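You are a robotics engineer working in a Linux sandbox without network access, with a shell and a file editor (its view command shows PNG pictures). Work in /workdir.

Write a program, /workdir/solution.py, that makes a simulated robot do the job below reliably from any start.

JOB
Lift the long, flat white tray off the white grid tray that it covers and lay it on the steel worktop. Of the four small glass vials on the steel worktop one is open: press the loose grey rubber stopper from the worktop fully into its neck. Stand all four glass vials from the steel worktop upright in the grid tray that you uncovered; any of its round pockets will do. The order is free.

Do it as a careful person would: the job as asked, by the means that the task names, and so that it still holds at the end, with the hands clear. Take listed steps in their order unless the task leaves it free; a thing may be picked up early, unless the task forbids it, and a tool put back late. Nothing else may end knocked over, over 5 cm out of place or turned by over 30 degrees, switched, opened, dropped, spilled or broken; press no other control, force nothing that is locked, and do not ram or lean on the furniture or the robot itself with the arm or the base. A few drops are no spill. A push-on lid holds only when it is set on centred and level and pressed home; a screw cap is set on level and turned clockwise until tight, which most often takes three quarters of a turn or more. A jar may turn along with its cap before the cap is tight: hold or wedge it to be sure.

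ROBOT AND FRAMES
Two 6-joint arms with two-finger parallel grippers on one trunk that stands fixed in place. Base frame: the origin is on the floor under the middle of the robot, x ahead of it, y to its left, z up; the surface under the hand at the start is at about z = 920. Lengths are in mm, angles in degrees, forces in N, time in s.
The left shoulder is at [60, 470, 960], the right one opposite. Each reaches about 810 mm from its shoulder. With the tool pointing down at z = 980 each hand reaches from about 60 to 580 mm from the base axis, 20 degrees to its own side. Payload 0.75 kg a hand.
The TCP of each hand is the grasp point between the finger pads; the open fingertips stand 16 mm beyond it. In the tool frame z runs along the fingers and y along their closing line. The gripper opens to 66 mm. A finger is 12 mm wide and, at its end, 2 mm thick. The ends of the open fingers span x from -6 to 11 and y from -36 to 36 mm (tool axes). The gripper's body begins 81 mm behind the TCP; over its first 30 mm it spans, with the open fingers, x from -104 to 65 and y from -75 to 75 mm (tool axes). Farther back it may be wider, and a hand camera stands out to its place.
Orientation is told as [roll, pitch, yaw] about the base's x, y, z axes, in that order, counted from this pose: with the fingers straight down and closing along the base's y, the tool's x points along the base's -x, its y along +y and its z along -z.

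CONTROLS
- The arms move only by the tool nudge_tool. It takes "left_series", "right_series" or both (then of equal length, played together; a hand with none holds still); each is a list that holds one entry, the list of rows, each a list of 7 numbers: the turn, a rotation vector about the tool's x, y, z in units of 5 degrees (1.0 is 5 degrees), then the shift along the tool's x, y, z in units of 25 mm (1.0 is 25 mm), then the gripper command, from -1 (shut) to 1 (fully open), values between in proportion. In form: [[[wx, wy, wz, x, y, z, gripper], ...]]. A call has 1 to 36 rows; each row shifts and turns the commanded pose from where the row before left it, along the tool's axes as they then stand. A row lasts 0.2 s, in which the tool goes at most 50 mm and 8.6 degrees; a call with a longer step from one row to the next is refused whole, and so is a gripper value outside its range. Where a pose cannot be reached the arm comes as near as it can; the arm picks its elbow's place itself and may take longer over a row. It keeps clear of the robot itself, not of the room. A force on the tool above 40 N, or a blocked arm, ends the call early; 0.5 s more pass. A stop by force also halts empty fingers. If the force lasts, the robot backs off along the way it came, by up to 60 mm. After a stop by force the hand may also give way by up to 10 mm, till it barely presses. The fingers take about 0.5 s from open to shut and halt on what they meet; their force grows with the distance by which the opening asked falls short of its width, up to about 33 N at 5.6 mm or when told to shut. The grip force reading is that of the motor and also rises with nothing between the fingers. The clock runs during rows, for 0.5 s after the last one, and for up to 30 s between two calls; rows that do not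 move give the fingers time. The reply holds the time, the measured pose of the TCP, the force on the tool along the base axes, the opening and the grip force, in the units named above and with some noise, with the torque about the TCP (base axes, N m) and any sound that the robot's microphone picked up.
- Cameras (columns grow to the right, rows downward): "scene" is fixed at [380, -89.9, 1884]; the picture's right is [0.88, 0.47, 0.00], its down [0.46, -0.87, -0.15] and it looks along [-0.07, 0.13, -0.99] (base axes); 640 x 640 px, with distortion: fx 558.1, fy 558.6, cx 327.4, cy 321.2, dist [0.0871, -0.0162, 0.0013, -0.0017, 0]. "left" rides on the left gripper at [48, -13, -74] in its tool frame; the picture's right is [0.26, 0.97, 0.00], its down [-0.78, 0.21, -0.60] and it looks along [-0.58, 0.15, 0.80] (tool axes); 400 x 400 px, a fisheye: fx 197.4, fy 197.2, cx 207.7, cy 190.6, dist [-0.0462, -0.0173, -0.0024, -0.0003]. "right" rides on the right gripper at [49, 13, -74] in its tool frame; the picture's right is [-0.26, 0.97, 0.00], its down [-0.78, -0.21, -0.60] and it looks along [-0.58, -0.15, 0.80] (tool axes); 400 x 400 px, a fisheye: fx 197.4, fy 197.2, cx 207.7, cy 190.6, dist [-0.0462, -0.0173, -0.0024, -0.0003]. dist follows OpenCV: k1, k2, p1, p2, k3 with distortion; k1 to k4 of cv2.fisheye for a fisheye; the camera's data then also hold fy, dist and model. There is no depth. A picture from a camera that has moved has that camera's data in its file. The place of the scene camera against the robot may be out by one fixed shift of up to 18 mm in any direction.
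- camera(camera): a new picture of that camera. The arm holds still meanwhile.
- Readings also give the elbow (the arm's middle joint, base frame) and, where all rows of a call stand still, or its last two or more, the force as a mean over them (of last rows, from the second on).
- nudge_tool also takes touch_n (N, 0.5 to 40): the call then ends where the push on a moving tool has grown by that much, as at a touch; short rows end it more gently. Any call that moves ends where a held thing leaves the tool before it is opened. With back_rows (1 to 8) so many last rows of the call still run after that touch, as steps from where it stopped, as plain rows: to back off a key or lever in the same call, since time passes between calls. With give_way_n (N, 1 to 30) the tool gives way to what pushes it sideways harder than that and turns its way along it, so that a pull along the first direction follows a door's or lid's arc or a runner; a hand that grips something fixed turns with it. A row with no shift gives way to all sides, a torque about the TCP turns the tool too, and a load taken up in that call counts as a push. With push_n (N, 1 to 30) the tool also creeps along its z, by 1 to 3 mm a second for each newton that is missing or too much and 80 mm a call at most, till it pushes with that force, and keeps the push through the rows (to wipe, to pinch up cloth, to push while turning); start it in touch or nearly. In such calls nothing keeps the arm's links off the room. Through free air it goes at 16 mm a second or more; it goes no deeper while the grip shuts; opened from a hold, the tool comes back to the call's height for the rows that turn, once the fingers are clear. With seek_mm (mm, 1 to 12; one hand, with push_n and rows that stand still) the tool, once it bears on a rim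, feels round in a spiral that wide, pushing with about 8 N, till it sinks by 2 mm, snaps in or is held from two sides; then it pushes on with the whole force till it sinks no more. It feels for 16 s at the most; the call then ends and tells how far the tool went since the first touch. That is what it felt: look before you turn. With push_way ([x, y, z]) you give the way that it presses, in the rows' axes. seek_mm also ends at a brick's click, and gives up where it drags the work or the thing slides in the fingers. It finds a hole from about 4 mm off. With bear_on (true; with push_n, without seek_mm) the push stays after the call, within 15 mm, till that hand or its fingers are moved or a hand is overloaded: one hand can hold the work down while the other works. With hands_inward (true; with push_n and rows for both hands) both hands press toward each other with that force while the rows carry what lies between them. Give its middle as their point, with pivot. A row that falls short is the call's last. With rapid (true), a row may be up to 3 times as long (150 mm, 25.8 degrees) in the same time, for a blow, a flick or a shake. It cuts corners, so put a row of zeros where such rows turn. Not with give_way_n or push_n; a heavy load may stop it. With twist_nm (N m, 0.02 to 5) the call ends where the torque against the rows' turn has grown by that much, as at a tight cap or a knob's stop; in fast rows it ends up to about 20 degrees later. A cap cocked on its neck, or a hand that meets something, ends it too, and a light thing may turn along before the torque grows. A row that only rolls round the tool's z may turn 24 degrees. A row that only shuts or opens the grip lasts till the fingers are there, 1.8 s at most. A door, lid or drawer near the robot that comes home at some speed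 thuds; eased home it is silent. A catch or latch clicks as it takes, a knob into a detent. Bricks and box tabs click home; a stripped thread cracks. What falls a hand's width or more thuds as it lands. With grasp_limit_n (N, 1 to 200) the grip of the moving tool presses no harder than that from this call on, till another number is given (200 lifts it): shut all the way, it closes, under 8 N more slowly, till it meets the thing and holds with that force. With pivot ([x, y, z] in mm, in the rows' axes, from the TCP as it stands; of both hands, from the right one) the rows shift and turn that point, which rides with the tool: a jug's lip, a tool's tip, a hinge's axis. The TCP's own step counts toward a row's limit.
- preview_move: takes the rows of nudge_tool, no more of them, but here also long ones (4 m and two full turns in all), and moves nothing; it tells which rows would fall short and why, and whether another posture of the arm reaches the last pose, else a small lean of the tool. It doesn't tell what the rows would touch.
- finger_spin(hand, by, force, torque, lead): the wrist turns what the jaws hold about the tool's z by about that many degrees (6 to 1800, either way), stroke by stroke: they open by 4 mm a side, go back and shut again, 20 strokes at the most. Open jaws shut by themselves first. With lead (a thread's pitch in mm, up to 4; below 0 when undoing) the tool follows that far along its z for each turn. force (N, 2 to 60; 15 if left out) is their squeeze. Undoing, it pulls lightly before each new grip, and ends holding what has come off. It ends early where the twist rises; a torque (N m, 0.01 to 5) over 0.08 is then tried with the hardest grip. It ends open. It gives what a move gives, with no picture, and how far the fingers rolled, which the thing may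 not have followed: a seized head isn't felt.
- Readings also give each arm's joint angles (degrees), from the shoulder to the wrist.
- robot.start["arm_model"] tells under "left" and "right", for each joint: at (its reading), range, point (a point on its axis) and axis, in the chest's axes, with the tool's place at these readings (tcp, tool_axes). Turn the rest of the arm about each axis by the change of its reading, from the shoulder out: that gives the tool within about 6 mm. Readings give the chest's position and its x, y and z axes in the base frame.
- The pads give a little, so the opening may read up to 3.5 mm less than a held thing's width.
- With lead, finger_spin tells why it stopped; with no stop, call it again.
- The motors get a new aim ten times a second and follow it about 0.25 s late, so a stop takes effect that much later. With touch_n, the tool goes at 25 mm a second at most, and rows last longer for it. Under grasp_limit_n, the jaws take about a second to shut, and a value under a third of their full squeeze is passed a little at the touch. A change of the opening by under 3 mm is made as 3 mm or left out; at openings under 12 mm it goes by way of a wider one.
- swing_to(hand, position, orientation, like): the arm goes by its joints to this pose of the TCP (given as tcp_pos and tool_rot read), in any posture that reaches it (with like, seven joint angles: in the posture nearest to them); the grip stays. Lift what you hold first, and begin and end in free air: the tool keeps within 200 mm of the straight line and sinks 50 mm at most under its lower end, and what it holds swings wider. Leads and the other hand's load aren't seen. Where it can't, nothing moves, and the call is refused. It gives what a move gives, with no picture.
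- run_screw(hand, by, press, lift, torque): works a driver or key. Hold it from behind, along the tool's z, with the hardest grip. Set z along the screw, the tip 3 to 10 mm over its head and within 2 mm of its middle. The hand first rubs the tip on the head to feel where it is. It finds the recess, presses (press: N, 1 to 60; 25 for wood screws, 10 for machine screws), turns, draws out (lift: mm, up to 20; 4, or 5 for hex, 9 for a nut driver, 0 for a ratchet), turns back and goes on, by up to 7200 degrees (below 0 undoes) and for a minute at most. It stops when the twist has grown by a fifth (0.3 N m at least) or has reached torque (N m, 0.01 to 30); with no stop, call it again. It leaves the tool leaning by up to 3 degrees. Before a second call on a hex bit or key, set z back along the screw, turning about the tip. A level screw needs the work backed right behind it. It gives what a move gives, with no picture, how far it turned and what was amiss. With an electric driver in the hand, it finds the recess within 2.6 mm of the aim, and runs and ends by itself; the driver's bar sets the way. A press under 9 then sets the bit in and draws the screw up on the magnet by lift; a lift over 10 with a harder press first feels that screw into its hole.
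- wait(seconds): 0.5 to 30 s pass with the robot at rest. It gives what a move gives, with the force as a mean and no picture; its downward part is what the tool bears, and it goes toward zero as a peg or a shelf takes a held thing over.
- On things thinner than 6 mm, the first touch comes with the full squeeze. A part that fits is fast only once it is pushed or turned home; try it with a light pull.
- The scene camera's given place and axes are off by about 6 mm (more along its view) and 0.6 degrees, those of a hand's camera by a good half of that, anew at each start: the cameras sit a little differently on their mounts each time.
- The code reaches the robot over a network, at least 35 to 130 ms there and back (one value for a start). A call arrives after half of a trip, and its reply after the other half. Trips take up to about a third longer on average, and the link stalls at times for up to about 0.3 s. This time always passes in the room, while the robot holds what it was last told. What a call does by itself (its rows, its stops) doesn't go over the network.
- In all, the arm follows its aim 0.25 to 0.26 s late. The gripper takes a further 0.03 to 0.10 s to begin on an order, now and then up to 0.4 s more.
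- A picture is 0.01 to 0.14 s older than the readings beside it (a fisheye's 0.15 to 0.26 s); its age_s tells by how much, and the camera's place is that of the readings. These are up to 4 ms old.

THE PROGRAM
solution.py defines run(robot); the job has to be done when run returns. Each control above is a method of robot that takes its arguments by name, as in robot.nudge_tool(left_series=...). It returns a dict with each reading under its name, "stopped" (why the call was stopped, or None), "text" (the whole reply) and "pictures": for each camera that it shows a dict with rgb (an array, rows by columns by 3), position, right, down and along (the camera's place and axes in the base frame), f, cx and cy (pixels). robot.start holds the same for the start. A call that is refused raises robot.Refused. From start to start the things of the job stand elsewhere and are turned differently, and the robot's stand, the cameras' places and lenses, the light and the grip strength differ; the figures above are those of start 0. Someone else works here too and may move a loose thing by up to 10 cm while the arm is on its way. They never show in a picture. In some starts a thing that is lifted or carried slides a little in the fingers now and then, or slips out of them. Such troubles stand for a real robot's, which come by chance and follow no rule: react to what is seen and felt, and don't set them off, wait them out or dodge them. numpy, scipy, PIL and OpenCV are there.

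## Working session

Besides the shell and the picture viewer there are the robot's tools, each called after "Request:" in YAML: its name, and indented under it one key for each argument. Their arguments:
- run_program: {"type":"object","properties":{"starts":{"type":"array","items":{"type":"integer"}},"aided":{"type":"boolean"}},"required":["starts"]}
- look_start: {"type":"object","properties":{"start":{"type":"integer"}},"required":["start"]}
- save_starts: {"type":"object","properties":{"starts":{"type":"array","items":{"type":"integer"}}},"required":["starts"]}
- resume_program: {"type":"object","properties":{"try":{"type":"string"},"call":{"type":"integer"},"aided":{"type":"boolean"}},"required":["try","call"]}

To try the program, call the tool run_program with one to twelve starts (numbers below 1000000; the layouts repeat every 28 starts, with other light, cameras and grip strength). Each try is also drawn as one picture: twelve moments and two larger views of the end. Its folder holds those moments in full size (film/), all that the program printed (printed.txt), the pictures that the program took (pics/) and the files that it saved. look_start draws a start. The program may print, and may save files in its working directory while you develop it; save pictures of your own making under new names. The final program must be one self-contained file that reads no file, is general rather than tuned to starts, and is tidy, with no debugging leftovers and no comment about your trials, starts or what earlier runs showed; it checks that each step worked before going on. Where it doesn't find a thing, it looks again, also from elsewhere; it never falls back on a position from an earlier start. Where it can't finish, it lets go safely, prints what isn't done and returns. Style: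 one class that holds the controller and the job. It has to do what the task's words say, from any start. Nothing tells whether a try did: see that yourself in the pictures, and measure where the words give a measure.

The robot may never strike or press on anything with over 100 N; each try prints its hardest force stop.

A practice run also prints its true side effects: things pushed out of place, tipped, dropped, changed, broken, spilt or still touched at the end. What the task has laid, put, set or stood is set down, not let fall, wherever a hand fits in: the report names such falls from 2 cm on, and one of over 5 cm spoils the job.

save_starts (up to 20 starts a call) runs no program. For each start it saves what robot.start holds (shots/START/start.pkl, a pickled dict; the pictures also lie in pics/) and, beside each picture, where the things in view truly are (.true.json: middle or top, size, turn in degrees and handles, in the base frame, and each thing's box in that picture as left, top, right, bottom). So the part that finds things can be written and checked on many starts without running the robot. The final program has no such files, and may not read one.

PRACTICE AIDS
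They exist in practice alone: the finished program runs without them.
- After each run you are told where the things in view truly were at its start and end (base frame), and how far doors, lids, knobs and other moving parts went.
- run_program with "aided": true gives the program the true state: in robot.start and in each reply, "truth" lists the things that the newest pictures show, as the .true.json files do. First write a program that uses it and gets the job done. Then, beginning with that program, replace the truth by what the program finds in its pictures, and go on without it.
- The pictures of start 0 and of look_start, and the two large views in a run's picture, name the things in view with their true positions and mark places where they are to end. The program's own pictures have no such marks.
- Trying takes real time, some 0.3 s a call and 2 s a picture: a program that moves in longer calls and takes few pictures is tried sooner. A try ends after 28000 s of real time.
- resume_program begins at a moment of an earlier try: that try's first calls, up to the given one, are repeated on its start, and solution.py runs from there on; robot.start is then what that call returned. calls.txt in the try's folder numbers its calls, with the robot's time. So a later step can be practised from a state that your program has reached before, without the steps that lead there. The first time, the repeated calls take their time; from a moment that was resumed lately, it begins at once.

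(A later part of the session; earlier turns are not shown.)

View /tmp/m.png

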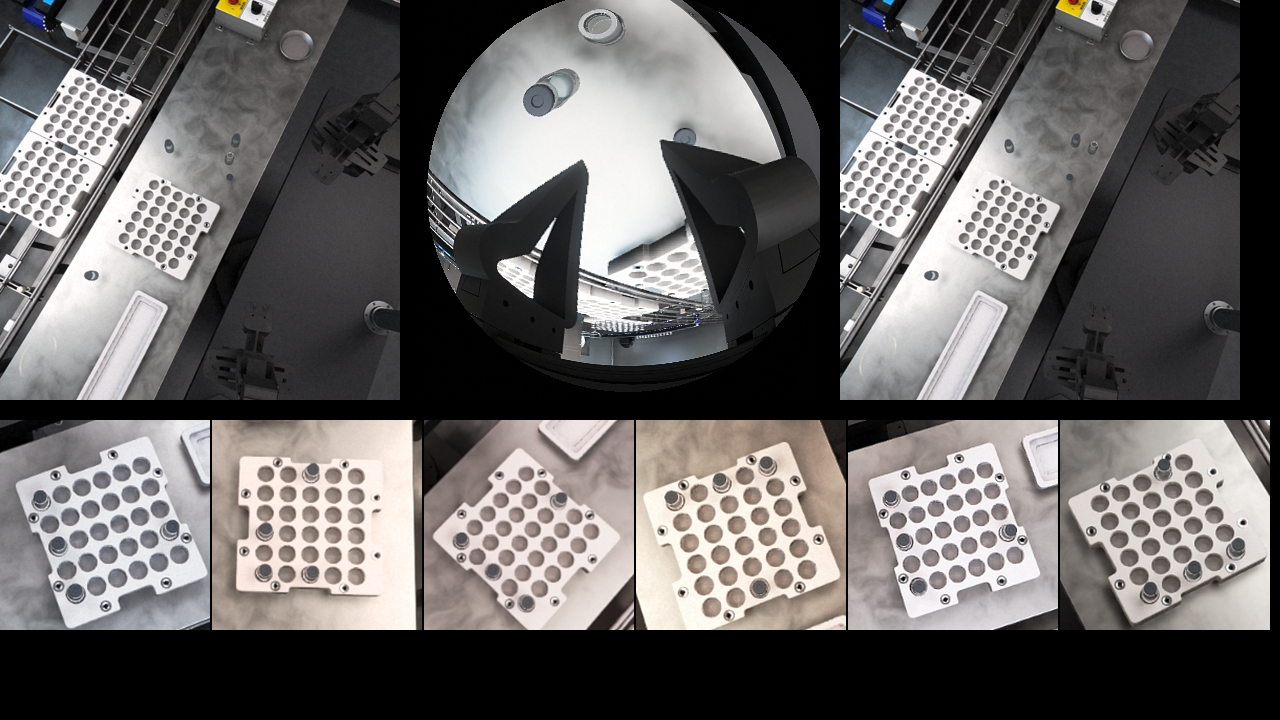

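```bash
cd /workdir; cmp solution.py runs/072_start2043/solution.py && echo "solution.py is the file that was tried"
```

```text
solution.py is the file that was tried
```

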